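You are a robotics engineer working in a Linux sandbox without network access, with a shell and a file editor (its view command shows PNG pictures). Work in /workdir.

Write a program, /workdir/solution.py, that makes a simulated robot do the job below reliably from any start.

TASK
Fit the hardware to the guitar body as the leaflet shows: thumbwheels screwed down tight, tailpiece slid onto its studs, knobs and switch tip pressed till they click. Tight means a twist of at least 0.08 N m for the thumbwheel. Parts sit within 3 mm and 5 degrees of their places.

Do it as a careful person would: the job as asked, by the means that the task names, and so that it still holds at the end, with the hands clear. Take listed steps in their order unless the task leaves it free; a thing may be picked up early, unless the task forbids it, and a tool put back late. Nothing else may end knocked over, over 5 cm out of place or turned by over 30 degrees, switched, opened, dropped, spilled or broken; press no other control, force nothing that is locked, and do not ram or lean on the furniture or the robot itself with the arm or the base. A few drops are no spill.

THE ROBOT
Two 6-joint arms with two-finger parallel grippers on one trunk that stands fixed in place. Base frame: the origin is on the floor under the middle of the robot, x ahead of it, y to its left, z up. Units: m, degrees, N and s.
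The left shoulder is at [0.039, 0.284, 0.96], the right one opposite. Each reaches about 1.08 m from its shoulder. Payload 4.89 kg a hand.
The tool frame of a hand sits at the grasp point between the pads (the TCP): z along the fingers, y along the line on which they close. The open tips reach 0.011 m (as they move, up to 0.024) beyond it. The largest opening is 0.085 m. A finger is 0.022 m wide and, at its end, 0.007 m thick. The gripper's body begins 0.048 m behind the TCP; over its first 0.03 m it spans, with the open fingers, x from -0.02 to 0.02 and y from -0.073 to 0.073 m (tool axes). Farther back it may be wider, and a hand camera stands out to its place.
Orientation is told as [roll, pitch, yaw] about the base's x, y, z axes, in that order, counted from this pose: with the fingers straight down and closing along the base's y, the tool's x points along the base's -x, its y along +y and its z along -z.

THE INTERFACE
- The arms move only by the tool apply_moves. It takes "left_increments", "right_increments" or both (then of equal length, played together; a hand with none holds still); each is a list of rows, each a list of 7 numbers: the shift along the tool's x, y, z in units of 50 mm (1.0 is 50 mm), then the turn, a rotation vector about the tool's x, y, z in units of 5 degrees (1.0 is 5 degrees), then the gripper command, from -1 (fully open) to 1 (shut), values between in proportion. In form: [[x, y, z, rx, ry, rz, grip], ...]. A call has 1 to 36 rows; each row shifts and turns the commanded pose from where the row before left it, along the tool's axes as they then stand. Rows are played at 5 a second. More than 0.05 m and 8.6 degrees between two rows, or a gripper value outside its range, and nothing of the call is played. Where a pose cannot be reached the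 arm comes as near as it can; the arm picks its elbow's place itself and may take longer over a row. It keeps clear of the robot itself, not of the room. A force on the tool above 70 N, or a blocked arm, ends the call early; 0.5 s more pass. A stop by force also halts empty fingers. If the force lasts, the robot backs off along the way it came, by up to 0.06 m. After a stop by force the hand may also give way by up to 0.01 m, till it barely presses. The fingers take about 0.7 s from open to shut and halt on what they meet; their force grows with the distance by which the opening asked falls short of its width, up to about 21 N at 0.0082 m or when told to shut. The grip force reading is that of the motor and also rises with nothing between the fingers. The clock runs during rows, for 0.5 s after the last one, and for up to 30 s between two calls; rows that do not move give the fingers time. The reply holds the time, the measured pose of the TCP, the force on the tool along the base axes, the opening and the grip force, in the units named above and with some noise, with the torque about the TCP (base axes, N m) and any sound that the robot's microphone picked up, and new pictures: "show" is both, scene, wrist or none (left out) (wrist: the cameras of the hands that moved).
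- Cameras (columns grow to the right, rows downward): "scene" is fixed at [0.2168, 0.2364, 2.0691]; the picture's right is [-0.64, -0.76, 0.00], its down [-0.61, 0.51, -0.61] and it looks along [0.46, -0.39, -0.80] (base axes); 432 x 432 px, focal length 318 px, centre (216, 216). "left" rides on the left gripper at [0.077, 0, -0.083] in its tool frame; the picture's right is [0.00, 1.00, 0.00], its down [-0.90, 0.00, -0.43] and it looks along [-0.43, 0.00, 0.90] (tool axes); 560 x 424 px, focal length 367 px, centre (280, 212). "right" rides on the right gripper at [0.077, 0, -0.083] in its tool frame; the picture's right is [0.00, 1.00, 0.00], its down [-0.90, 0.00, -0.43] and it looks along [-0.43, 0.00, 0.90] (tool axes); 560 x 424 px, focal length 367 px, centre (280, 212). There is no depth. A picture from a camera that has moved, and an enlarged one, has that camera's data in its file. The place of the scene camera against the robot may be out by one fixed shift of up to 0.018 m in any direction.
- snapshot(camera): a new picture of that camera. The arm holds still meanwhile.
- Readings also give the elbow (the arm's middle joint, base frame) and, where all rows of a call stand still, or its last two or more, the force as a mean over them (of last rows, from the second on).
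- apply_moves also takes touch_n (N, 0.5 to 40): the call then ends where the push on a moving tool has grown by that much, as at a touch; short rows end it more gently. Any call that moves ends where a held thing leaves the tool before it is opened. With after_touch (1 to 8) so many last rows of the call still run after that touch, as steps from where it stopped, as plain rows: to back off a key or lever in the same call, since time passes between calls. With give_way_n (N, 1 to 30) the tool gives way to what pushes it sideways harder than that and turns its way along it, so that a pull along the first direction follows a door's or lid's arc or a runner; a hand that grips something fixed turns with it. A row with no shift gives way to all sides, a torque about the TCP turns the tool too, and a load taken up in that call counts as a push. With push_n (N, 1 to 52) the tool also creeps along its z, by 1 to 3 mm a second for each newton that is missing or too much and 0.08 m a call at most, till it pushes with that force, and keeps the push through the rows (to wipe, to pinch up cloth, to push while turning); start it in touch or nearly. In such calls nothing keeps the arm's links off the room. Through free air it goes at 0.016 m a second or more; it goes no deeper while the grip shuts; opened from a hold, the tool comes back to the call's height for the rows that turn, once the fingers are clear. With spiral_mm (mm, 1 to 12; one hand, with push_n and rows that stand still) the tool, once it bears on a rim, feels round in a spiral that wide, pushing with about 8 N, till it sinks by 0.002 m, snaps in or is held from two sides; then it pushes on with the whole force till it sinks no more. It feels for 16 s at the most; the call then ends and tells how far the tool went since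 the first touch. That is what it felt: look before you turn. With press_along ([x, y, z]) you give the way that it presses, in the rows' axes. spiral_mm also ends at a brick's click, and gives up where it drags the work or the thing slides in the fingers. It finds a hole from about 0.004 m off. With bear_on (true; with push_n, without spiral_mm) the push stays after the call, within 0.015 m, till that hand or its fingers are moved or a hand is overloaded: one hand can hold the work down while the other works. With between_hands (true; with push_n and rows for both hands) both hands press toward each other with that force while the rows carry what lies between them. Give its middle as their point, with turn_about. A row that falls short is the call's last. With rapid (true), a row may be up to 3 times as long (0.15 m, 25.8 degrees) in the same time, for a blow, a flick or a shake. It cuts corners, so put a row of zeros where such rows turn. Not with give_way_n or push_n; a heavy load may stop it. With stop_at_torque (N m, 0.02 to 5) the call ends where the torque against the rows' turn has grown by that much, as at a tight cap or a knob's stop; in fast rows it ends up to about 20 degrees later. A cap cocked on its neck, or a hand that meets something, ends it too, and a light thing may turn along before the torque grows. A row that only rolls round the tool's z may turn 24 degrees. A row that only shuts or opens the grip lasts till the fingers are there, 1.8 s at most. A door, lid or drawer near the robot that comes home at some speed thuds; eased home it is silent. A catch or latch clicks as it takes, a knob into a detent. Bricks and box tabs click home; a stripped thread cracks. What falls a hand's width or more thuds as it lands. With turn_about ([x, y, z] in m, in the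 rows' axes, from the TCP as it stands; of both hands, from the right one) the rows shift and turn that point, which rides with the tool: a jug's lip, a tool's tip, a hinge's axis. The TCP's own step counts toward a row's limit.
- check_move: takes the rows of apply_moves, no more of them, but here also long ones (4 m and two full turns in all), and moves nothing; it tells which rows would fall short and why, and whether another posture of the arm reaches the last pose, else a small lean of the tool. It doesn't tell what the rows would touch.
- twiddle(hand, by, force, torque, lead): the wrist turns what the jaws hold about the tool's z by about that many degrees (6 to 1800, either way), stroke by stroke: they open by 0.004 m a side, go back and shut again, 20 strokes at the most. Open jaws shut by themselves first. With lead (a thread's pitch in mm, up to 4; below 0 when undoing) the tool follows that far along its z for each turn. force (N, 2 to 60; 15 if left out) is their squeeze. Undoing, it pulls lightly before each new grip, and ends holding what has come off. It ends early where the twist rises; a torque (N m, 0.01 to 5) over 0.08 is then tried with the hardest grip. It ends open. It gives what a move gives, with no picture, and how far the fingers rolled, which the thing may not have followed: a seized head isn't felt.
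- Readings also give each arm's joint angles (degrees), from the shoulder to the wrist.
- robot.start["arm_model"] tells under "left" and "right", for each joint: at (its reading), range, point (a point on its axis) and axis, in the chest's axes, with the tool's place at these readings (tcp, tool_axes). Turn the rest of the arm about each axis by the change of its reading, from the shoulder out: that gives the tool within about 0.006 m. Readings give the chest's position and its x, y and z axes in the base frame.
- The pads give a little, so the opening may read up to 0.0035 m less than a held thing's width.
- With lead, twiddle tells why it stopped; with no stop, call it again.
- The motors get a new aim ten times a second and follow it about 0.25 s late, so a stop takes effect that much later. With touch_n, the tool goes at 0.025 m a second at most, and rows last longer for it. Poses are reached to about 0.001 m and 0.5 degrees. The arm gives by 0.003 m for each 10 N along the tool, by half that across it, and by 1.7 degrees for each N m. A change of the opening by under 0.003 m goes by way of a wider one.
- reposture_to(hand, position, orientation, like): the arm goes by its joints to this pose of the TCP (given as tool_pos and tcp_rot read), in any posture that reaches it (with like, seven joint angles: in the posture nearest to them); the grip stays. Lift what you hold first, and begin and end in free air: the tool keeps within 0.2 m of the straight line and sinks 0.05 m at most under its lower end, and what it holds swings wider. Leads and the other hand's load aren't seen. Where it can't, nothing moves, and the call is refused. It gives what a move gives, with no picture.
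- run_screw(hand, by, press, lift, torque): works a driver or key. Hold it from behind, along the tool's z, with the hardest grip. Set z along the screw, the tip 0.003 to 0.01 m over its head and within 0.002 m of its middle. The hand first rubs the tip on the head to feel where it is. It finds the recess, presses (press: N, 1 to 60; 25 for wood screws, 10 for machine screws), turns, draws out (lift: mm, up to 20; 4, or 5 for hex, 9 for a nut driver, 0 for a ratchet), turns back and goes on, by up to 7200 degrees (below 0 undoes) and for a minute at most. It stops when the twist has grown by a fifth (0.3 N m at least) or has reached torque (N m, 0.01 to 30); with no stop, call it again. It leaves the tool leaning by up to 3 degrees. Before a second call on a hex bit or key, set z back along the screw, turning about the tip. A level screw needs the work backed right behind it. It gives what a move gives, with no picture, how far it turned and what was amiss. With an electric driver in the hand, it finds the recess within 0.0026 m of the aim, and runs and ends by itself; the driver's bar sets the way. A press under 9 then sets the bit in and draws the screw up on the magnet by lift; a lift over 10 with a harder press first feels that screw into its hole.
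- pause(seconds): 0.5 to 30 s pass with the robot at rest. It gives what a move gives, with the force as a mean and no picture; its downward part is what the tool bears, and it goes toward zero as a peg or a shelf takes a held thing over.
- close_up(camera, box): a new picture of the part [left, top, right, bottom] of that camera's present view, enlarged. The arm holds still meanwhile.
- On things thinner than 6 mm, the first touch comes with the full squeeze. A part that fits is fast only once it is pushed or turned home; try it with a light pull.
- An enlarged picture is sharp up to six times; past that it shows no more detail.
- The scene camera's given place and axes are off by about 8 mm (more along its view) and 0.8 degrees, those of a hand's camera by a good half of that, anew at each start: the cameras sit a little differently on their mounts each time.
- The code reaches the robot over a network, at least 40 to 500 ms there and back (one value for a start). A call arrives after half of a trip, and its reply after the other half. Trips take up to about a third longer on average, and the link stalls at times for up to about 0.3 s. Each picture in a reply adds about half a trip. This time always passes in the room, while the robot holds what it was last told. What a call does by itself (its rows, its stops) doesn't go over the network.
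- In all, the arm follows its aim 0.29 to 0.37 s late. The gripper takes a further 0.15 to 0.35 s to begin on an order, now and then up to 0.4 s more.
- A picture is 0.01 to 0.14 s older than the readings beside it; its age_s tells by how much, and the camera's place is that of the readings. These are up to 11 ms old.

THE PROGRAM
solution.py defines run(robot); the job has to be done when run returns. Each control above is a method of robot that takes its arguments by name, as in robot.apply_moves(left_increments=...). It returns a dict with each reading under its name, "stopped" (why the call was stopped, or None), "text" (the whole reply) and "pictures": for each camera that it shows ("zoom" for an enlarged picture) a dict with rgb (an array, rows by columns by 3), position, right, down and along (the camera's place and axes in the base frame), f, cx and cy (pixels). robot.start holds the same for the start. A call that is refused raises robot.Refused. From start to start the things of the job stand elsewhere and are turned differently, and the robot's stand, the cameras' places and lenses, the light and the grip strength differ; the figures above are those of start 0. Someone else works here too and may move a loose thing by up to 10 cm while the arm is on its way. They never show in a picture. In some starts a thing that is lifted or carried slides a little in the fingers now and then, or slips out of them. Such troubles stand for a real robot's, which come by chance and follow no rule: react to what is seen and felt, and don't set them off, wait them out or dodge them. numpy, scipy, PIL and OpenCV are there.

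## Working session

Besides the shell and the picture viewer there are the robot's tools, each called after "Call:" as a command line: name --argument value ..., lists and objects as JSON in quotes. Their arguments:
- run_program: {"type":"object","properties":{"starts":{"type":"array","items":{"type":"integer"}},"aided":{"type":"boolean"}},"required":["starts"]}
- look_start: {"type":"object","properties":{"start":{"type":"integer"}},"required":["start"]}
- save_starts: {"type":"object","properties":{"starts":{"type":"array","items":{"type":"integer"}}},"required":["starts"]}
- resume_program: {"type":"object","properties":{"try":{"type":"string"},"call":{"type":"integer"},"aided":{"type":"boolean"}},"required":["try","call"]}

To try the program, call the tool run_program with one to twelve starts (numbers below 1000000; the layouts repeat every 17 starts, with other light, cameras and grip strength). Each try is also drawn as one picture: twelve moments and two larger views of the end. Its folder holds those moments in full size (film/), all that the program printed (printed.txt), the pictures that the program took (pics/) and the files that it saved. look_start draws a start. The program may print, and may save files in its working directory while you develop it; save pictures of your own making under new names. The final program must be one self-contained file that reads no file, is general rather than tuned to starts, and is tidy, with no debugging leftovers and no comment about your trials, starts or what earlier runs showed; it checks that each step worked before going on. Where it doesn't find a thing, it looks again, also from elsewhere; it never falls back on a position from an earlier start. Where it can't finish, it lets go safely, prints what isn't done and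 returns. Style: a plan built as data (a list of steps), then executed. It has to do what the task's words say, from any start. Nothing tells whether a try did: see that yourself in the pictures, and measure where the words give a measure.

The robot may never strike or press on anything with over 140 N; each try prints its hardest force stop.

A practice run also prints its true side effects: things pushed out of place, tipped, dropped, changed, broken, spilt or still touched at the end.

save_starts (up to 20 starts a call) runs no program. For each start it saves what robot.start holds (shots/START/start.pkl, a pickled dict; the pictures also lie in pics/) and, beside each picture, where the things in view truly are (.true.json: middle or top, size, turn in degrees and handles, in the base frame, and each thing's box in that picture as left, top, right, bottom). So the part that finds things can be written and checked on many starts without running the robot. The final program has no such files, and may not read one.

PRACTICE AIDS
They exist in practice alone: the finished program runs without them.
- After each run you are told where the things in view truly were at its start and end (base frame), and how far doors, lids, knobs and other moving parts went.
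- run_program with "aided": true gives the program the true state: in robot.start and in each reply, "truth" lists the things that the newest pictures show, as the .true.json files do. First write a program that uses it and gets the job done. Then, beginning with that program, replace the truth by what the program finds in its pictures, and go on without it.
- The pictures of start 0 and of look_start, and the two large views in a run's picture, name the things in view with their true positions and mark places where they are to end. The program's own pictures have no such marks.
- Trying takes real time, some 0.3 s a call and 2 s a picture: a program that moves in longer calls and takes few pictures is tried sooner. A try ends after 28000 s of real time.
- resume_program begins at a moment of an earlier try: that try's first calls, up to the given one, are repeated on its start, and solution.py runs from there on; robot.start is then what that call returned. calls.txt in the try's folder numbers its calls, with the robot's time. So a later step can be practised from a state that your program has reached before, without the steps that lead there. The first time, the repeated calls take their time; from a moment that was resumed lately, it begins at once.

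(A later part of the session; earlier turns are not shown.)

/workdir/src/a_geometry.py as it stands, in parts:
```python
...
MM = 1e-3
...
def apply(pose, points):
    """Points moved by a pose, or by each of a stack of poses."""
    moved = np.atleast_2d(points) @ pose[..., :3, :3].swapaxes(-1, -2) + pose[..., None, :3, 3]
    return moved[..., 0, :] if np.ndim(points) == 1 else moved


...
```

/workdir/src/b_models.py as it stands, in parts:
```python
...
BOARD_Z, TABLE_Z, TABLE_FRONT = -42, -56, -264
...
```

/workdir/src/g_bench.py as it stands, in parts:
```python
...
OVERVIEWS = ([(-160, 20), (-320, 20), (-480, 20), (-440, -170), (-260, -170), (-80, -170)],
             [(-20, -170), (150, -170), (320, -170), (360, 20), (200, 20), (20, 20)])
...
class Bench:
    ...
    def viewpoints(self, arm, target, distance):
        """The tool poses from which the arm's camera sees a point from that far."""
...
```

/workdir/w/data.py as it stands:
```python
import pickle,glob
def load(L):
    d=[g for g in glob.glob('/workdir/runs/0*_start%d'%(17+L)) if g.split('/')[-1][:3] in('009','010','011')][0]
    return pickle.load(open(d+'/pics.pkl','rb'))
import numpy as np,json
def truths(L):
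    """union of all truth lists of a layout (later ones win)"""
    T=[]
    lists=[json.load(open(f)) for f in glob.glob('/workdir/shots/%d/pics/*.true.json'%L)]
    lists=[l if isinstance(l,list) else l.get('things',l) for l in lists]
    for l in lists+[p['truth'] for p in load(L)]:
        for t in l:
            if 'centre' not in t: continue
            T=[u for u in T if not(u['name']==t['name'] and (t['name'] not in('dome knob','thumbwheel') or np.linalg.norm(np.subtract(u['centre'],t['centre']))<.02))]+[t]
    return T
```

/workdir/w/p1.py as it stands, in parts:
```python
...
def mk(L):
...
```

```bash
cd /workdir && cat src/e_arm.py src/f_plan.py
```

```text
# --------------------------------------------------------------------- arm

DOWN = frame(np.diag([-1.0, 1.0, -1.0]))


def between(start, end, step=0.04, degrees=8.0):
    """Poses along the straight way from one pose to another, without the first."""
    spin, way = rotvec(inv(start) @ end), end[:3, 3] - start[:3, 3]
    count = max(1, int(np.ceil(max(norm(way) / step, np.degrees(norm(spin)) / degrees))))
    return [shift(way * s) @ start @ twist([*spin * s, 0, 0, 0]) for s in np.arange(1, count + 1) / count]


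class Arm:
    """One arm: its readings, its reach, its motion and its camera."""

    WRIST, FOREARM, ASIDE, STRETCH = 0.242, 0.1, 0.134, 0.80

    def __init__(self, robot, side):
        self.robot, self.side, self.sign = robot, side, 1 if side == "left" else -1
        self.base = np.add(robot.start["chest position"], robot.start["arm_model"][side]["point"][0])
        self.home = shift(0.48, 0.5 * self.sign, 1.03) @ DOWN
        self.camera, self.asked, self.load, self.clicks = Camera(), WIDE, None, 0
        self.read(robot.start)

    def read(self, reply):
        side = self.side
        axes = Rotation.from_euler("xyz", reply[side + "_tcp_rot"], degrees=True).as_matrix()
        self.pose = frame(axes, reply[side + "_tool_pos"]) @ DOWN
        self.force, self.torque = np.array(reply[side + "_contact_force"]), np.array(reply[side + "_wrist_torque"])
        self.opening, self.stopped = reply[side + "_width"], reply["stopped"]
        self.clicks += any(line.startswith("heard") and ("snap" in line or "click" in line) for line in reply["text"].split("\n"))

    # Reach.

    def wrist_axes(self, wrist, fingers):
        """The elbow's axis, and the axis from the forearm to the wrist."""
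        out = wrist - self.base
        pan = np.arctan2(out[..., 1], out[..., 0]) + self.sign * np.arcsin(
            self.ASIDE / np.maximum(norm(out[..., :2], axis=-1), self.ASIDE))
        hinge = np.stack([-np.sin(pan), np.cos(pan), 0 * pan], -1)
        return hinge, unit(np.cross(fingers, hinge))

    def posture(self, poses):
        """The forearm's end, the wrist's roll and how near the wrist is to lining up with the elbow."""
        fingers = poses[..., :3, 2]
        wrist = poses[..., :3, 3] - self.WRIST * fingers
        hinge, ahead = self.wrist_axes(wrist, fingers)
        roll = np.arctan2(dot(ahead, poses[..., :3, 1]), -dot(ahead, poses[..., :3, 0]))
        return wrist - self.FOREARM * ahead + self.sign * self.ASIDE * hinge, roll, np.abs(dot(fingers, hinge))

    def reaches(self, poses, spare=0):
        """Which poses are within reach, with so many millimetres of stretch and degrees of roll to spare."""
        forearm, roll, lined_up = self.posture(np.asarray(poses))
        stretch = norm(forearm - self.base, axis=-1)
        return ((stretch < self.STRETCH - spare * MM) & (stretch > 0.3)
                & (np.abs(roll) < np.radians(168 - spare)) & (lined_up < 0.87))

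    def effort(self, poses):
        """How far the wrist has to roll and lean to get to these poses."""
        rolls = self.posture(poses)[1] - self.posture(self.pose)[1]
        return 0.5 * np.abs(rolls) + angle(poses[:, :3, 2], self.pose[:3, 2]) / 100

    def swing(self, start, end):
        """Poses from start to end that keep the wrist within its reach and its roll."""
        ends = np.array([start, end])
        wrists, rolls = ends[:, :3, 3] - self.WRIST * ends[:, :3, 2], self.posture(ends)[1]
        rows = max(norm(np.diff(wrists, axis=0)) / 0.04, norm(start[:3, 3] - end[:3, 3]) / 0.04,
                   np.hypot(np.degrees(np.ptp(rolls)), angle(*ends[:, :3, 2])) / 7.5, 1)
        poses = []
        for s in np.linspace(0, 1, int(np.ceil(rows)) + 1)[1:]:
            mix = np.array([1 - s, s])
            fingers, wrist, roll = unit(mix @ ends[:, :3, 2]), mix @ wrists, mix @ rolls
            ahead = self.wrist_axes(wrist, fingers)[1]
            x = -np.cos(roll) * ahead - np.sin(roll) * np.cross(fingers, ahead)
            origin = [*(wrist + self.WRIST * fingers)[:2], mix @ ends[:, 2, 3]]
            poses.append(frame(np.c_[x, np.cross(fingers, x), fingers], origin))
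        return poses

    # Motion.

    def play(self, poses, openings=None, **options):
        """Follow the poses, one a row, counting from the measured pose.  Returns why it stopped early, or None."""
        rows, last = [], self.pose
        for pose, opening in zip(poses, openings or [self.asked] * len(poses)):
            for step in between(last, pose, 0.048, 8.5):
                move, last = inv(last) @ step, step
                grip = np.clip(1 - 2 * opening / WIDE, -1, 1)
                rows.append([float(v) for v in np.round([*move[:3, 3] / 0.05, *np.degrees(rotvec(move)) / 5, grip], 6)])
            self.asked = opening
        for first in range(0, len(rows), 36):
            self.read(self.robot.apply_moves(**{self.side + "_increments": rows[first:first + 36]}, **options))
            if self.stopped:
                break
        return self.stopped

    def line(self, pose, step=0.04, **options):
        return self.play(between(self.pose, pose, step), **options)

    def move(self, way, step=0.04, **options):
        return self.line(shift(way) @ self.pose, step, **options)

    def rest(self, rows=2, **options):
        return self.play([self.pose] * rows, **options)

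    def open_to(self, opening):
        self.play([self.pose], [opening])

    def press(self, way, force, **options):
        """Creep along a way until the tool pushes with that force."""
        self.rest(3, push_n=force, press_along=[float(v) for v in way @ self.pose[:3, :3]], **options)

    def photograph(self, target=None, size=0.0):
        """A view from the hand's camera, enlarged to a field of this size round the target."""
        if target is None:
            picture = self.robot.snapshot(camera=self.side)["pictures"][self.side]
        else:
            whole = self.robot.start["pictures"][self.side]
            extent = np.array(whole["rgb"].shape[1::-1])
            local = apply(inv(self.pose), target) - CAMERA
            scale = whole["f"] / (local @ SIGHT)
            half = extent / 2 * np.clip(size * scale / extent[1], 1 / 6, 1)
            middle = np.array([local[1], local @ np.cross(SIGHT, Y)]) * scale + [whole["cx"], whole["cy"]]
            middle = np.clip(middle, half, extent - half)
            corners = [float(v) for v in (*middle - half, *middle + half)]
            picture = self.robot.close_up(camera=self.side, box=corners)["pictures"]["zoom"]
        return View(picture, self.camera, self.pose, self.opening)


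# ------------------------------------------------------------------ relief

class Relief:
    """The height of what stands on the table, on a grid of millimetres."""

    def __init__(self, guitar, things):
        self.guitar, self.corner = guitar, guitar[:2, 3] - (0.5, 0.8)
        self.height = np.full((1000, 1600), guitar[2, 3] + TABLE_Z * MM, np.float32)
        for shape, pose in things:
            self.add(shape, pose)
        self.inner = cv2.erode(self.height, np.ones((3, 3)))
        self.tight = cv2.dilate(self.height, cv2.getStructuringElement(cv2.MORPH_ELLIPSE, (3, 3)))
        self.loose = cv2.dilate(self.height, np.ones((11, 11)))
        self.wide = cv2.dilate(np.minimum(self.height, np.float32(guitar[2, 3] + 0.03)), np.ones((61, 61)))

    def add(self, shape, pose):
        for corners, planes in zip(shape.solids, shape.planes):
            cells = self.cells(apply(pose, corners))
            window = tuple(slice(c.min(), c.max() + 1) for c in cells)
            x, y = (g * MM + c for g, c in zip(np.ogrid[window], self.corner))
            top, bottom = np.inf, -np.inf
            for a, b, c, d in planes @ inv(pose):
                level = -(a * x + b * y + d) / (c if abs(c) > 1e-6 else 1e-6)
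                top, bottom = (np.minimum(top, level), bottom) if c > -1e-6 else (top, np.maximum(bottom, level))
            self.height[window] = np.maximum(self.height[window], np.where(top >= bottom, top, 0))

    def cells(self, points):
        return tuple(np.rint((points[..., k] - self.corner[k]) / MM).astype(int).clip(0, size - 1)
                     for k, size in enumerate(self.height.shape))

    def gap(self, points, layer):
        """How high the lowest of each set of points is over a layer of the relief."""
        return (points[..., 2] - layer[self.cells(points)]).min(-1)

    def admits(self, arm, tools, opening, held, spare=0):
        """Which of the tool poses the arm reaches without touching anything."""
        tools = np.reshape(tools, (-1, 4, 4))
        good = arm.reaches(tools, spare)
        opening, held = round(opening / MM), round(held / MM)
        for points, layer, margin in ((hand_points(opening), self.loose, 7 * MM),
                                      (finger_points(opening, held), self.tight, 1.2 * MM)):
            good[good] = self.gap(apply(tools[good], points), layer) > margin
        forearm = arm.posture(tools[good])[0][:, None] + np.vstack([ring(0.05, -0.04, count=12), [0, 0, -0.065]])
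        good[good] = self.gap(forearm, self.loose) > 0.01
        return good


# ------------------------------------------------------------------ grasps

@dataclass
class Grasp:
    """The tool's pose in a part's frame, the width held, the opening on the way in, and how poor a hold it is.

    With a cant (degrees), the fingers come down rolled about the part's length, and it rolls to them as they shut."""
    tool: np.ndarray
    width: float
    opening: float
    cost: float = 0.0
    cant: float = 0.0

    @property
    def tip(self):
        return apply(self.tool, (tip_depth(self.width) - 3 * MM) * Z)

    @property
    def entry(self):
        return turn_about(self.tip, Y, self.cant) @ self.tool if self.cant else self.tool


def closing_lines(kind, top):
    """The lines of a part's frame along which the fingers can close on it from that face."""
    if not kind.round:
        lines = (X, Y) if kind is TAILPIECE and top[2] > 0 else (X, Z)
        return [sign * line for line in lines if not line @ top for sign in (1, -1)]
    if top[2]:
        return [turn(Z, yaw)[:3, 0] for yaw in ANY_YAW]
    return [sign * np.cross(top, Z) for sign in (1, -1)]


@lru_cache(None)
def pad_places(length, height):
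    """Where the fingertip may lie on a side of that half length and half height (mm):
    (lean, along, up, bite, cost).  A round part touches the pad along a line."""
    bites = [bite for bite in (4, 5.5, 7, 8.5, 10, 13) if bite < 2 * height + 2] if height else (3, 4.5, 6, 7.5, 9)
    offsets = [o for o in (0, -8, 8, -14, 14, -20, 20, -28, 28) if abs(o) <= length - 10] if length > 15 else (0, -4, 4, -7, 7)
    inner, places = in_pad(PAD[:, 0], PAD[:, 2], 1.2 * MM), []
    for lean in (0, 8, -8, 16, -16, 24, -24, 32, -32, 40, -40, 45, -45, 50, -50):
        pad = apply(turn(Y, 180 - lean), PAD)[:, ::2] / MM
        for bite, offset in product(bites, offsets):
            rise = height - bite - pad[:, 1].min()
            level = inner & (np.abs(pad[:, 1] + rise) <= height + 0.3)
            along = offset - pad[level, 0].mean()
            touch = pad[level & (np.abs(pad[:, 0] + along) <= length + 0.3)]
            if len(touch) > 3 and norm(touch.std(0)) > 0.9:
                depth = height - rise - touch[:, 1].min() + 1.2 if height else bite
                cost = (lean / 30) ** 2 + 5 / depth + 2 / norm(touch.std(0)) + abs(offset) / min(length + 8, 20)
                places.append((lean, along * MM, rise * MM, bite, cost))
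    return places


@lru_cache(16)
def grasps(kind, face):
    """The ways to hold a part from one of its faces, best first."""
    found, top = [], np.array(face)
    for closing in closing_lines(kind, top):
        along = np.cross(closing, top)
        length, height, half = (np.abs(v) @ kind.half for v in (along, top, closing))
        entries = [(7, 0, 0), (3, 0, 0.6)]
        if kind.round:
            length, height, half = abs(along[2]) * kind.half[2], abs(top[2]) * kind.half[2], kind.half[0]
        elif along[1]:
            entries += [(1.8, 0, 3)] + [(3 + abs(cant) / 8, cant, 1.5 + abs(cant) / 10) for cant in (8, -8, 16, -16, 24, -24)]
        between_ears = kind is TAILPIECE and closing[1]
        for lean, x, z, bite, cost in pad_places(round(length / MM, 2), round(height / MM, 2)):
            tool = frame(np.c_[along, closing, top]) @ shift(x, 0, z) @ turn(Y, 180 - lean) @ shift(-tip_depth(2 * half) * Z)
            found += [Grasp(tool, 2 * half, 2 * (half + room * MM), cost + extra + bool(between_ears), cant)
                      for room, cant, extra in entries
                      if 3.5 + half / MM * np.sin(np.radians(abs(cant))) < bite + kind.round < (6 if between_ears else 15)]
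    return sorted(found, key=lambda grasp: grasp.cost)
```

```bash
cd /workdir && cut -c1-200 runs/015_start34/spy.txt | head -48 | tail -30; cat w/p1.py; diff <(grep -n "def viewpoints" -A12 w/src_v1/g_bench.py) <(grep -n "def viewpoints" -A12 src/g_bench.py) | head -40
```

```text
#17 44.1 travel<varied_views<calibrate r n10 [855.2  69.8 865.9] [-35.2, 40.5, 124.6] F[0.1, 0.2, 0.0] T[-0.02, -0.04, -0.03] w85.0  | 
#18 None varied_views<calibrate<locate_guitar snapshot right pic7
#19 47.5 travel<varied_views<calibrate r n10 [919.4   1.  872.6] [-37.7, -14.8, 147.9] F[-0.2, 0.4, 0.1] T[0.02, 0.03, 0.0] w85.0  | 
#20 None varied_views<calibrate<locate_guitar snapshot right pic8
    >>   agreement calibrate 0.42 [-2.2  9.9 -4.1] r[0.  0.  1.8] tilt0
#21 55.1 travel<park<travel r n24 [ 480.5 -500.9 1028.9] [0.0, -0.1, -0.2] F[0.5, 0.4, -0.9] T[0.03, 0.01, -0.01] w85.0  | 
#22 59.5 travel<varied_views<calibrate l n17 [895.1  81.3 892.7] [5.6, -13.6, -46.0] F[0.9, -0.4, 0.3] T[-0.03, 0.01, 0.02] w85.2  | 
#23 None varied_views<calibrate<locate_guitar snapshot left pic9
#24 65.3 travel<varied_views<calibrate l n22 [907.   67.4 895.6] [-12.3, 8.9, 104.2] F[0.9, 0.9, 0.0] T[0.0, 0.02, -0.03] w85.2  | 
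#25 None varied_views<calibrate<locate_guitar snapshot left pic10
#26 68.1 travel<varied_views<calibrate l n7 [886.  123.7 867.4] [-30.2, 43.7, 81.0] F[-0.1, 0.3, 0.0] T[0.0, 0.0, 0.01] w85.2  | 
#27 None varied_views<calibrate<locate_guitar snapshot left pic11
#28 71.5 travel<varied_views<calibrate l n10 [889.5  24.4 880.6] [-25.8, -18.3, 98.1] F[-0.3, 1.0, -1.1] T[0.05, -0.01, 0.01] w85.2  | 
#29 None varied_views<calibrate<locate_guitar snapshot left pic12
#30 78.1 travel<varied_views<calibrate l n26 [851.9  54.9 861.1] [51.3, 2.5, -77.0] F[0.5, -0.7, -0.3] T[0.01, 0.0, -0.04] w85.2  | 
#31 None varied_views<calibrate<locate_guitar snapshot left pic13
#32 81.9 travel<varied_views<calibrate l n12 [919.2 123.2 878.4] [-13.1, -29.0, -60.5] F[0.3, 0.2, -0.7] T[0.03, 0.0, 0.0] w85.2  | 
#33 None varied_views<calibrate<locate_guitar snapshot left pic14
    >>   agreement calibrate 0.41 [ 0.1 -0.2  0.3] r[ 0.   0.  -0.1] tilt0
    >> calibrate True [934.4   7.7 796. ] r[ -0.   -0.  -90.2] ['[ 1.  -2.3 -1.7] r[-0.3 -0.3  0.4]', '[-3.8  0.1 -0.2] r[ 0.1 -0.9 -0.2]']
    >> ===== near thumbwheel
    >> state 0 call 33
    >> TROUBLE there is nowhere to look from
    >> ===== near thumbwheel
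    >> state 1 call 33
    >> TROUBLE there is nowhere to look from
    >> ===== near thumbwheel
    >> state 2 call 33
    >> TROUBLE there is nowhere to look from
    >> ===== near thumbwheel
from off import *
st=pickle.load(open('/workdir/shots/0/start.pkl','rb'))
class Rb: start=st; Refused=KeyError
def gd(G): return 'c%.1f %s%slean%.0f op%.0f off%.0f'%(G.cost,'cant%d '%G.cant if G.cant else '','END ' if G.width>.05 else '',min(angle(G.tool[:3,2],a) for a in(X,-X,Z,-Z)),(G.opening-G.width)*500,apply(G.tool,.02*Z)[1]*1e3)
class Done(Exception): pass
log=[]
def pick_up(bench,arm,part,grasp): log.append(arm.side[0]+' '+gd(grasp)); arm.load=Load(part,grasp,inv(grasp.tool),part.pose)
def set_down(bench,arm,goal): p=arm.load.part; p.pose=goal; p.staged=True; arm.load=None; log.append('stage%s'%(apply(inv(bench.guitar),goal[:3,3])[:2]*1e3).round())
def hand_over(B,part,*pl): log.append('HO %s %s > %s'%(pl[0].side[0],gd(pl[1]),gd(pl[3]))); part.pose=pl[4]; part.staged=True
import off; off.hand_over=hand_over; off.pick_up=pick_up; off.set_down=set_down
def mk(L):
    g=gtrue(L); B=Bench(Rb,[s.kind for s in PLAN]); B.guitar=g; R=Relief(g,[(BODY,g),(BOARD,g)]); B.names={}
    for nm,k,p in gt(L):
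        up=p[:3,:3]@upper_face(k,p)
        if angle(up,Z)<5: p=turn_about(p[:3,3],np.cross(up,Z),angle(up,Z))@p
        gap=R.gap(apply(p,k.shape.points),R.inner)
        if abs(gap)<.003: p=shift(-gap*Z)@p
        P=Part(k,p,None); B.parts.append(P); B.names[P]=nm
    return B
if __name__=='__main__':
  for L in map(int,sys.argv[1:]):
    B=mk(L); t=time.time(); out=[]
    for step in PLAN:
        seat=B.guitar@shift(np.multiply(step.seat,MM)+step.kind.half*Z); log.clear()
        part=min([p for p in B.parts if p.kind is step.kind and not p.fitted and (not step.colour or step.colour in B.names[p])],key=lambda p:norm(p.pose[:3,3]-seat[:3,3]))
        try:
            for i in range(5):
                face=upper_face(part.kind,part.pose)
                if face[2]>.5 and (r:=direct_route(B,part,seat,step)): log.append(r[0].side[0]+' '+gd(r[1])); break
                else: rearrange(B,part)
            else: log.append('LOOP')
        except Trouble as e: log.append('!!! %s %s %s'%(e,show(inv(B.guitar)@part.pose),rp(part.pose)))
        part.pose=seat; part.fitted=True
        if step.thread: a,s=longest_stroke(B,part,seat); out.append('stroke %s %d lean %.0f'%(a.side[0],len(s)*8-8,angle(s[0][:3,2],-Z)))
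        if len(log)>1 or '!' in log[0] or float(log[0].split()[1][1:])>2.5: out.append('\n   '+step.name+': '+' | '.join(log))
    print(L,B.guitar[:2,3],'%.0fs'%(time.time()-t),' '.join(out),flush=True)
0a1,13
> 79:    def viewpoints(self, arm, target, distance):
> 80-        """The tool poses from which the arm's camera sees a point from that far."""
> 81-        relief, out = self.relief(), unit((target - arm.base) * [1, 1, 0])
> 82-        turns = np.array([turn(np.cross(out, Z), lean) @ turn(out, sideways) @ turn(Z, yaw)
> 83-                          for lean, sideways, yaw in product((-15, 0, 15, 30, 45), (0, -28, 28), ANY_YAW)])
> 84-        tools = shift(target) @ turns @ DOWN @ shift(-CAMERA - distance * SIGHT)
> 85-        tools = tools[relief.admits(arm, tools, WIDE, WIDE, 5)]
> 86-        tools = tools[relief.gap(apply(tools, finger_points(85, 85)), relief.wide) > 0.016]
> 87-        eyes, point = apply(inv(self.guitar) @ tools, CAMERA), apply(inv(self.guitar), target)
> 88-        return tools[~BODY.hides(eyes, point + 3 * MM * Z, grow=-2 * MM)] if len(tools) else tools
> 89-
> 90-    def look(self, target, size=0.0, earlier=(), tilt=33, distance=0.2, arms=None):
> 91-        """A view of a point, slanting by about the tilt, from another side than the earlier views."""grep: w/src_v1/g_bench.py: No such file or directory
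```

```bash
cd /workdir && cat src/a_geometry.py src/b_models.py; cat w/dev.py w/dev2.py
```

```text
"""Fit the hardware to the guitar body in the order that the leaflet shows.

Every thing is found by fitting a model of its edges to pictures from the hand
cameras.  A part is gripped, turned upright and regripped where needed, brought
to its place, put in by feel, and checked by eye before the next step begins.

Lengths are in metres; the outlines of things are given in millimetres.
A pose is a 4 x 4 matrix in the base frame.
"""
from contextlib import suppress
from dataclasses import dataclass, field
from functools import lru_cache
from itertools import permutations, product

import cv2
import numpy as np
from numpy.lib.stride_tricks import sliding_window_view
from scipy.spatial import ConvexHull, cKDTree
from scipy.spatial.transform import Rotation

MM = 1e-3
X, Y, Z = np.eye(3)
inv = np.linalg.inv
norm = np.linalg.norm


class Trouble(Exception):
    """A step did not go as it should."""


# ---------------------------------------------------------------- geometry

def unit(v):
    v = np.asarray(v, float)
    return v / np.maximum(norm(v, axis=-1, keepdims=True), 1e-12)


def dot(a, b):
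    return (a * b).sum(-1)


def angle(a, b):
    return np.degrees(np.arccos(np.clip(dot(unit(a), unit(b)), -1, 1)))


def frame(axes=np.eye(3), origin=(0, 0, 0)):
    pose = np.eye(4)
    pose[:3, :3], pose[:3, 3] = axes, origin
    return pose


def shift(*origin):
    return frame(origin=np.ravel(origin))


def twist(motion):
    """The pose that turns by motion[:3] (a rotation vector) and shifts by motion[3:]."""
    return frame(cv2.Rodrigues(np.array(motion[:3], float))[0], motion[3:])


def turn(axis, degrees):
    return twist([*unit(axis) * np.radians(degrees), 0, 0, 0])


def turn_about(point, axis, degrees):
    return shift(point) @ turn(axis, degrees) @ shift(-point)


def rotvec(pose):
    return Rotation.from_matrix(pose[..., :3, :3]).as_rotvec()


def apply(pose, points):
    """Points moved by a pose, or by each of a stack of poses."""
    moved = np.atleast_2d(points) @ pose[..., :3, :3].swapaxes(-1, -2) + pose[..., None, :3, 3]
    return moved[..., 0, :] if np.ndim(points) == 1 else moved


def ring(radius, z, x=0, y=0, count=32):
    a = np.arange(count) * 2 * np.pi / count
    return np.c_[x + radius * np.cos(a), y + radius * np.sin(a), np.full(count, z)]


def rect(width, length, z, x=0, y=0):
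    return np.array([[x + a * width / 2, y + b * length / 2, z] for a, b in ((1, 1), (-1, 1), (-1, -1), (1, -1))])


def box(width, length, bottom, top, x=0, y=0):
    return np.vstack([rect(width, length, z, x, y) for z in (bottom, top)])


def lathe(profile, x=0, y=0, count=32):
    return np.vstack([ring(radius, z, x, y, count) for radius, z in profile])


def prism(outline, bottom, top):
    return np.array([[x, y, z] for z in (bottom, top) for x, y in outline], float)


def lattice(xs, ys, zs):
    return np.array(list(product(xs, ys, zs)), float)


class Shape:
    """Convex solids and flat markings, kept as points along their edges.

    A point of a long straight edge tells less about the shape: its salience is lower."""

    def __init__(self, solids=(), marks=(), spacing=1.5):
        self.solids, self.planes, edges = [s * MM for s in solids], [], []
        for k, corners in enumerate(solids):
            hull = ConvexHull(corners)
            normals = hull.equations[:, :3]
            self.planes.append(np.unique(hull.equations.round(5), axis=0) * [1, 1, 1, MM])
            for i, neighbours in enumerate(hull.neighbors):
                for opposite, j in enumerate(neighbours):
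                    bend = normals[i] @ normals[j]
                    if j > i and bend < 0.9995:
                        a, b = corners[np.delete(hull.simplices[i], opposite)]
                        edges.append((a, b, normals[i], normals[j], bend > 0.9, k))
        for line in marks:
            facing = unit(np.cross(line[1] - line[0], line[2] - line[1]))
            edges += [(a, b, facing, facing, False, -1) for a, b in zip(line, np.roll(line, -1, 0))]
        rows = []
        for a, b, first, second, smooth, owner in edges:
            count = max(1, round(norm(b - a) / spacing))
            rows += [np.r_[(a + (b - a) * (i + 0.5) / count) * MM, unit(b - a), first, second,
                           smooth, owner, norm(b - a) / count, norm(b - a)] for i in range(count)]
        rows = np.array(rows)
        self.points, self.tangents, self.first, self.second = np.split(rows[:, :12], 4, 1)
        self.smooth, self.owner, self.length = rows[:, 12] > 0, rows[:, 13], rows[:, 14]
        self.salience = np.minimum(2 / np.sqrt(rows[:, 15]), 1)
        self.corners = np.vstack([*solids, *marks]) * MM

    def hides(self, points, eye, owner=None, grow=0.0):
        """Which of the points lie behind a solid, as seen from the eye."""
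        hidden = np.zeros(len(points), bool)
        for k, planes in enumerate(self.planes):
            near = points @ planes[:, :3].T + planes[:, 3] - grow
            far = planes[:, :3] @ eye + planes[:, 3] - grow
            with np.errstate(divide="ignore", invalid="ignore"):
                crossing = near / (near - far)
            enter = np.where(near > 0, np.where(far < near, crossing, np.inf), 0).max(1)
            leave = np.where((far > 0) & (far > near), crossing, 1).min(1)
            hidden |= (enter < leave) if owner is None else (enter < leave) & (owner != k)
        return hidden

    def visible(self, eye):
        """The indices of the edge points that show; a smooth edge shows only as an outline."""
        sight = unit(eye - self.points)
        a, b = dot(sight, self.first) > 0, dot(sight, self.second) > 0
        i = np.flatnonzero(np.where(self.smooth, a != b, a | b))
        return i[~self.hides(self.points[i] + sight[i] * 0.3 * MM, eye, self.owner[i], -0.1 * MM)]


# ------------------------------------------------------------------ models
# The guitar's frame: origin on its top in the middle cavity, x toward the neck.

POSTS = ((-110, -37), (-110, 37))
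STUDS = ((-160, -41), (-160, 41))
POTS = ((-127, -105), (-192, -98))
SWITCH = (68, 90)
CAVITIES = (-48, 0, 48)
BOARD_Z, TABLE_Z, TABLE_FRONT = -42, -56, -264


def guitar_fittings():
    solids = []
    for x, y in POSTS:
        solids += [lathe(p, x, y, 24) for p in ([(5.9, 0), (5.9, 3.8)], [(2.8, 3.8), (2.8, 20.7), (1.8, 21.7)])]
    for x, y in STUDS:
        solids += [lathe(p, x, y, 24) for p in ([(7, 0), (7, 1.9), (6, 2.9)], [(3, 2.9), (3, 10.8)],
                                                [(6.3, 10.8), (6.3, 12.8), (5.8, 13.3)])]
    solids += [lathe([(2.9, 3.1), (2.9, 13.5), (1.7, 14.7)], x, y, 24) for x, y in POTS]
    solids += [lathe(p, *SWITCH, 24) for p in ([(16.1, 0), (16.1, 1.2)], [(5.5, 1.2), (5.5, 7.1)],
                                               [(2, 7.1), (2, 16.4), (1, 17.4)])]
    return Shape(solids, [rect(31.6, 87.6, 0, x) for x in CAVITIES], 2)


def guitar_body():
    bouts = ([(-267, 0), (-263, 60), (-248, 106), (-215, 139), (-165, 153), (-120, 146), (-70, 119), (-35, 103)],
             [(-36, 103), (5, 115), (55, 129), (100, 121), (132, 96), (148, 56), (153, 0)])
    return Shape([prism([(x, side * y) for x, y in bout for side in (1, -1)], BOARD_Z, 0) for bout in bouts], spacing=4)


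def kit_board():
    rests = [box(8, 38, BOARD_Z, BOARD_Z + 7, x, -6) for x in (223, 273)]
    pegs = [lathe([(6, BOARD_Z), (6, BOARD_Z + 8)], x, -180, 16) for x in (213, 283)]
    return Shape([box(789, 372, TABLE_Z, BOARD_Z, -52, -28.5), *rests, *pegs], [rect(782, 365, BOARD_Z, -52, -28.5)], 4)


FITTINGS, BODY, BOARD = guitar_fittings(), guitar_body(), kit_board()
TABLE = Shape(marks=[rect(1600, 1000, TABLE_Z, -50, TABLE_FRONT + 500)], spacing=20)
HOLLOWS = rect(220, 90, 0, 45) * MM
LEAFLET = Shape([np.vstack([rect(640, 170, TABLE_Z, -70, 250), rect(640, 60, 215, -70, 305)])], spacing=50)


class Kind:
    """A sort of part.  Its origin is the middle of the block that the fingers may hold;
    z is up and y is its length.  yaws are the turns about z that leave it the same;
    enough is the evidence that it takes to believe that one is there."""

    def __init__(self, name, block, solids, marks, yaws):
        down = np.array([0, 0, block[2] / 2])
        self.shape = Shape([s - down for s in solids], [m - down for m in marks], 1.5 if block[1] > 30 else 1)
        self.name, self.half, self.yaws = name, np.array(block) * MM / 2, yaws
        self.round = len(yaws) > 2
        self.radius = norm(self.shape.corners, axis=1).max()
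        self.enough = 22 if self.round else 40


def tailpiece_solids():
    solids = [np.vstack([rect(13.3, 59, 0), box(16.8, 62.4, 1.7, 13.3), rect(13.4, 59, 15)])]
    for end in (-1, 1):
        for outline in ([(-8.8, 31), (-8.8, 52), (-3.6, 52), (-3.6, 31)],
                        [(-3.6, 52), (8.8, 52), (8.8, 46.7), (5, 44.6), (-3.6, 44.6)],
                        [(-3.6, 31), (8.8, 31), (8.8, 35.3), (5, 37.4), (-3.6, 37.4)]):
            solids.append(prism([(x, end * y) for x, y in outline], 2.2, 7.5))
    return solids


STRINGS = np.arange(-25, 26, 10)
ANY_YAW = tuple(range(0, 360, 15))
WHEEL = Kind("thumbwheel", (21, 21, 7), [lathe([(10.6, 0), (10.6, 7)])], [ring(3.4, 7), ring(3.4, 0)[::-1]], ANY_YAW)
BRIDGE = Kind("bridge", (14.8, 88, 10),
              [box(14.6, 91.6, 0, 10)]
              + [np.array([(x, y + end, z) for end in (-3.9, 3.9) for x, z in ((-3.8, 10), (3.8, 10), (0, 13.1))])
                 for y in STRINGS],
              [r for y in (-37, 37) for r in (ring(3.7, 10, 0, y, 20), ring(3.7, 0, 0, y, 20)[::-1])], (0, 180))
TAILPIECE = Kind("tailpiece", (18, 62, 15), tailpiece_solids(),
                 [apply(turn(Y, -90), ring(1.85, 8.4, 6.2, y, 10)) for y in STRINGS], (0,))
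PICKUP = Kind("pickup", (30, 82, 26), [np.vstack([box(28.9, 84.9, 0.8, 24.9), rect(25.6, 81.6, 26.3)])],
              [ring(2.6, 26.3, 0, y, 12) for y in STRINGS], (0, 180))
KNOB = Kind("knob", (21, 21, 19.3), [lathe([(10.5, 0), (10.5, 17.7), (8.4, 19.3)])], [ring(4.2, 0)[::-1]], ANY_YAW)
TIP = Kind("switch tip", (12, 12, 18), [lathe([(6, 0), (6, 16.2), (4, 18)])], [ring(3, 0)[::-1]], ANY_YAW)


# -------------------------------------------------------------------- hand

CAMERA = np.array([0.077, 0, -0.083])
SIGHT = unit([-0.43, 0, 0.9])
WIDE = 0.085


def tip_depth(opening):
    """How far the fingertips reach beyond the TCP."""
    return np.interp(opening / MM, (21, 30, 50, 70, 85), (24, 23.5, 21, 16.5, 11)) * MM


def in_pad(x, z, inset=0.0):
    """Whether points, given across the finger and from its tip, lie on the rounded pad."""
    return np.hypot(np.maximum(np.abs(x) - 6 * MM, 0), np.maximum(z + 5 * MM, 0)) <= 5.05 * MM - inset


PAD = lattice(np.arange(-11, 11.1, 0.5), [0], np.arange(-37, 0.1, 0.5)) * MM
PAD = PAD[in_pad(PAD[:, 0], PAD[:, 2])]


@lru_cache(None)
def finger_points(opening, held):
    """Points on the ends of both fingers, all the way from an opening to the width held (mm)."""
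    outline = [(0, 0), (3, 0), (6, 0), (8.5, -0.7), (10.3, -2.5)] + [(11, -z) for z in range(5, 38, 4)]
    pad = [(side * x, y, z) for x, z in outline for side in (1, -1)
           for y in np.linspace(held / 2, opening / 2 + 7, 5)]
    back = lattice((-8, -3, 3, 8), [opening / 2 + 12.5], range(-39, -6, 4))
    one = np.vstack([pad, back]) * MM + tip_depth(held * MM) * Z
    return np.vstack([one, one * [1, -1, 1]])


@lru_cache(None)
def hand_points(opening):
    """Points on the rest of the hand and the wrist, at an opening (mm)."""
    y, tip = opening / 2, tip_depth(opening * MM) / MM
    link = [(y - 2, tip - 38), (y + 16, tip - 38), (y + 32, tip - 47), (y / 2 + 57, tip - 72), (69, tip - 98)]
    points = [(x, side * y, z) for y, z in link for x in (-17, -6, 6, 17) for side in (1, -1)]
    points = np.vstack([points, lattice((-20, 0, 20), range(-30, 31, 15), [-48]),
                        lathe([(40, z) for z in range(-290, -100, 17)], count=16),
                        lattice((-56, -43), (-18, -6, 6, 18), (-124, -105, -86)),
                        [(x, y, z) for x, z in ((53, -115), (68, -97), (82, -91), (95, -85), (105, -108))
                         for y in (-16, -5, 5, 16)]])
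    return points * MM


def hand_outlines(opening):
    """The convex pieces of the fingers, which hide things from the hand's own camera."""
    y, tip = opening / MM / 2, tip_depth(opening) / MM
    pieces = [lattice((-11, 11), (y, y + 7), (tip, tip - 38)), lattice((-8, 8), (y + 7, y + 13), (tip - 7, tip - 40)),
              np.vstack([lattice((-17, 17), (y - 3, y + 17), [tip - 38]), lattice((-17, 17), (y - 3, y + 33), (tip - 47, -65))])]
    return [piece * [1, side, 1] * MM for piece in pieces for side in (1, -1)]


# ---- development hooks
import pickle as _pk, time as _tm, os as _os, sys as _sys
np.set_printoptions(precision=2,suppress=True,linewidth=200)
_PICS=[]; _N=[0]
class _Spy:
    def __init__(s,robot): s._r=robot; s.start=robot.start; s.Refused=robot.Refused; s.last=dict(robot.start); s.log=open('spy.txt','w')
    def __getattr__(s,name):
        f=getattr(s._r,name)
        def call(**kw):
            r=f(**kw); _N[0]+=1
            if 'left_tool_pos' in r: s.last=r
            if 'truth' in r: s.truth=r['truth']
            who=_sys._getframe(1); names=[]
            while who and len(names)<5: names+=[who.f_code.co_name]*(who.f_code.co_name not in('_w','<listcomp>')); who=who.f_back
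            line='#%d %s %s '%(_N[0],r.get('clock'),'<'.join(names[1:4]))
            if name=='apply_moves':
                for side in('left','right'):
                    if side+'_increments' in kw:
                        line+='%s n%d %s %s F%s T%s w%.1f '%(side[0],len(kw[side+'_increments']),(np.array(r[side+'_tool_pos'])*1e3).round(1),r[side+'_tcp_rot'],r[side+'_contact_force'],r[side+'_wrist_torque'],r[side+'_width']*1e3)
                line+=str({k:(np.round(v,3).tolist() if k!='give' else v) for k,v in kw.items() if 'incre' not in k} or '')
                line+=' | '+' / '.join(l for l in r['text'].split('\n') if not (l.startswith(('left_','right_','clock','chest')) or 'joints allow' in l))
            else: line+=name+' '+str(kw.get('camera',''))
            for cam,p in r.get('pictures',{}).items():
                side=kw.get('camera',cam); d=dict(p,side=side,call=_N[0],name='<'.join(names[1:4]),truth=r.get('truth'))
                if side!='scene': d.update({k:s.last[side+'_'+k] for k in('tool_pos','tcp_rot','width')})
                d['rgb']=cv2.imencode('.png',d['rgb'])[1]; _PICS.append(d); line+=' pic%d'%(len(_PICS)-1)
            s.log.write(line+'\n'); s.log.flush()
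            return r
        return call
def _note(*a):
    _SPY.log.write('    >> '+' '.join(str(x) for x in a)+'\n'); _SPY.log.flush()
def _show(T): return '%s r%s'%((T[:3,3]*1e3).round(1),np.degrees(rotvec(T)).round(1))
_run=run
def run(robot):
    global _SPY
    _SPY=_Spy(robot); t0=_tm.time(); c0=_tm.process_time()
    try: _run(_SPY)
    finally:
        _pk.dump(_PICS,open('pics.pkl','wb')); print('real %.0f cpu %.0f sim %s pics %d'%(_tm.time()-t0,_tm.process_time()-c0,_SPY.last['clock'],len(_PICS)))


def _wrap(name,after,owner=None):
    f=getattr(owner,name) if owner else globals()[name]
    def _w(*a,**k):
        try: r=f(*a,**k)
        except Trouble as e: _note(name,'TROUBLE',e); raise
        after(r,*a,**k); return r
    if owner: setattr(owner,name,_w)
    else: globals()[name]=_w
_B=[None]; _STATE=[]
def _g(p): return _show(inv(_B[0].guitar)@p)+' tilt%.0f'%angle(p[:3,2],Z)
_bi=Bench.__init__
def _init(s,*a): _bi(s,*a); _B[0]=s
Bench.__init__=_init
def _caller(n=2): return _sys._getframe(n+1).f_code.co_name
_wrap('find_guitar',lambda r,*a:_note('find_guitar',_show(r[0]),'%.2f'%r[1]))
_wrap('calibrate',lambda r,b,*a:_note('calibrate',r,_show(b.guitar),[_show(x.camera.mount) for x in b.arms]),Bench)
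_wrap('sites',lambda r,*a:_note('sites',[[(apply(inv(_B[0].guitar),p[:3,3])[:2]*1e3).round().tolist() for p in l] for l in r]))
_wrap('best_pose',lambda r,v,k,g,o:_note('  best',k.name,len(v),_g(r[0]),'e%.0f m%.2f a%.2f'%(r[1],r[2],_agreement(v,k.shape,r[0],o))))
_agreement=agreement
def agreement(v,s,p,o=()):
    r=_agreement(v,s,p,o); c=_sys._getframe(1).f_code.co_name
    if c in('pick_up','calibrate'): _note('  agreement',c,'%.2f'%r,_g(p))
    return r
_wrap('make_out',lambda r,b,site,*a:_note('MAKE_OUT',(apply(inv(b.guitar),site[:3,3])*1e3).round(),r and (r.kind.name,_g(r.pose),'bright %.2f sd %.2f warm %.2f'%(r.colours.mean(),r.colours.mean(1).std(),np.median(r.colours[:,0]-r.colours[:,2])))),Bench)
_wrap('review',lambda r,b,p:_note('REVIEW',p.kind.name,_g(p.pose),'fast',p.fast),Bench)
_wrap('sight_load',lambda r,a,k,p:_note('  sight',k.name,((r[0]-p)[:3,3]*1e3).round(1),np.degrees(rotvec(r[0]@inv(p))).round(1),'a%.2f'%r[1]))
_wrap('descend',lambda r,a,g,f:_note('  descend',(-short_of(a,g)*1e3).round(1)))
_pu=pick_up
def pick_up(b,a,p,G):
    _note('PICK',p.kind.name,a.side,_g(p.pose),'cost %.1f cant %d lean %.0f open %.0f'%(G.cost,G.cant,angle((p.pose@G.tool)[:3,2],-Z),(G.opening-G.width)*500),'tip',(G.tip*1e3).round(1)); return _pu(b,a,p,G)
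_adv=advance
def advance(b,steps):
    _note('=====',steps[0].name)
    _STATE.append(dict(call=_N[0]+_BASE[0],guitar=b.guitar,surveys=b.surveys,n=len(steps),cams=[(a.camera.mount,a.camera.tint) for a in b.arms],asked=[a.asked for a in b.arms],parts=[dict(vars(p),kind=p.kind.name) for p in b.parts]))
    _note('state',len(_STATE)-1,'call',_STATE[-1]['call']); _pk.dump(_STATE,open('state.pkl','wb'))
    try: return _adv(b,steps)
    except Trouble as e: _note('TROUBLE',e); raise
_BASE=[0]
```

```bash
cd /workdir/w && cat off.py && cat > v1.py <<'E'
from p1 import *
for L in (0,1,7):
    B=mk(L); B.parts=[]
    for arm,targets in zip(B.arms,OVERVIEWS):
        print(L,arm.side,[len(B.viewpoints(arm,apply(B.guitar,np.array([x,y,BOARD_Z])*MM),.32)) for x,y in targets])
E
python v1.py
```

```text
import sys,os,time,pickle,glob
os.environ['OPENBLAS_NUM_THREADS']='1'
for f in sorted(glob.glob('/workdir/src/*.py')): exec(compile(open(f).read(),f,'exec'))
np.set_printoptions(precision=2,suppress=True,linewidth=200)
cv2.setNumThreads(1)
from data import load,truths
from sheet import sheet
def show(T): return '%s r%s'%((T[:3,3]*1e3).round(1),np.degrees(rotvec(T)).round(1))
def gtrue(L):
    w=max([t for t in truths(L) if t['name']=='thumbwheel'],key=lambda t:t['centre'][1])['centre']
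    return shift(round(w[0]+.18,3),round(w[1]+.213,3),.796)@turn(Z,-90)
def oldview(p,cam): return View(p,cam,frame(p['R'],p['p']),p['w'])
_C={}
def dataset(L):
    """views by name, with calibrated cameras"""
    o=load(L); g=gtrue(L); f='/workdir/w/cal%d.pkl'%L
    if os.path.exists(f): cams={s:Camera(m,True) for s,m in pickle.load(open(f,'rb')).items()}
    else:
        cams={s:Camera() for s in('left','right')}
        V=[oldview(p,cams[p['side']]) for p in o if p['name']=='cal']
        fit(V,FITTINGS,g,(3,3,2,2,1,1,.5,.3,.3),[],calibrate=True)
        for c in cams.values(): c.calibrated=True
        pickle.dump({s:c.mount for s,c in cams.items()},open(f,'wb'))
    return g,o,cams
def draw(v,items,im=None,col=(0,255,0)):
    im=v.rgb.copy() if im is None else im
    for shape,pose in items:
        i=shape.visible(apply(inv(pose),v.eye))
        for x,y in v.project(apply(pose,shape.points[i])).round().astype(int):
            if 0<=x<im.shape[1] and 0<=y<im.shape[0]: im[y,x]=col
    return im
KINDS={'pickup':PICKUP,'bridge':BRIDGE,'tailpiece':TAILPIECE,'knob':KNOB,'tip':TIP,'thumbwheel':WHEEL}
def trueparts(L): return [(t['name'],KINDS[t['name'].split()[-1]],np.array(t['centre']),t) for t in truths(L) if t['name'].split()[-1] in KINDS]
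def evid(views,shape,pose,blur=.4,others=()):
    met=total=0
    for view in views:
        e=Edges(view,shape,pose,3*blur*MM,others)
        if e.found: met+=e.matches(0,blur*MM)[0].max(1)@e.weight; total+=e.weight.sum()
    return met/max(total,1e-9),(met-.3*total)/len(views)
def zooms(o,cams,name,c):
    V=[oldview(p,cams[p['side']]) for p in o if p['name']==name]
    return [v for v in V if norm(v.project(c)-[280,212])<90]
def rp(p): return 'r%4.0f p%3.0f'%(np.degrees(np.arctan2(-p[2,0],p[2,2])),np.degrees(np.arcsin(p[2,1])))
def gt(L): return [(nm,[k for k in KINDS.values() if k.name==kn][0],q) for nm,kn,q in pickle.load(open('/workdir/w/gt%d.pkl'%L,'rb'))]
def err(k,p,q):
    a=angle(p[:3,2],q[:3,2])
    if not k.round: a=min(np.degrees(norm(rotvec(inv(p)@q@turn(Z,y)))) for y in k.yaws)
    if k is WHEEL: a=min(a,180-a)
    return norm(p[:3,3]-q[:3,3])*1e3,a
def runpics(d):
    o=pickle.load(open('/workdir/runs/%s/pics.pkl'%d,'rb'))
    return o
def mkview(p,cam):
    q=dict(p,rgb=cv2.imdecode(p['rgb'],1))
    if p['side']=='scene': return View(q,cam)
    T=frame(Rotation.from_euler('xyz',p['tcp_rot'],degrees=True).as_matrix(),p['tool_pos'])@DOWN
    return View(q,cam,T,p['width'])
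def layout(d): return int(d.split('start')[1])%17
0 left [0, 202, 210, 299, 293, 269]
0 right [239, 286, 294, 216, 182, 0]
1 left [0, 220, 235, 283, 300, 273]
1 right [287, 298, 282, 234, 217, 0]
7 left [0, 243, 255, 262, 269, 295]
7 right [286, 285, 265, 257, 239, 0]
```

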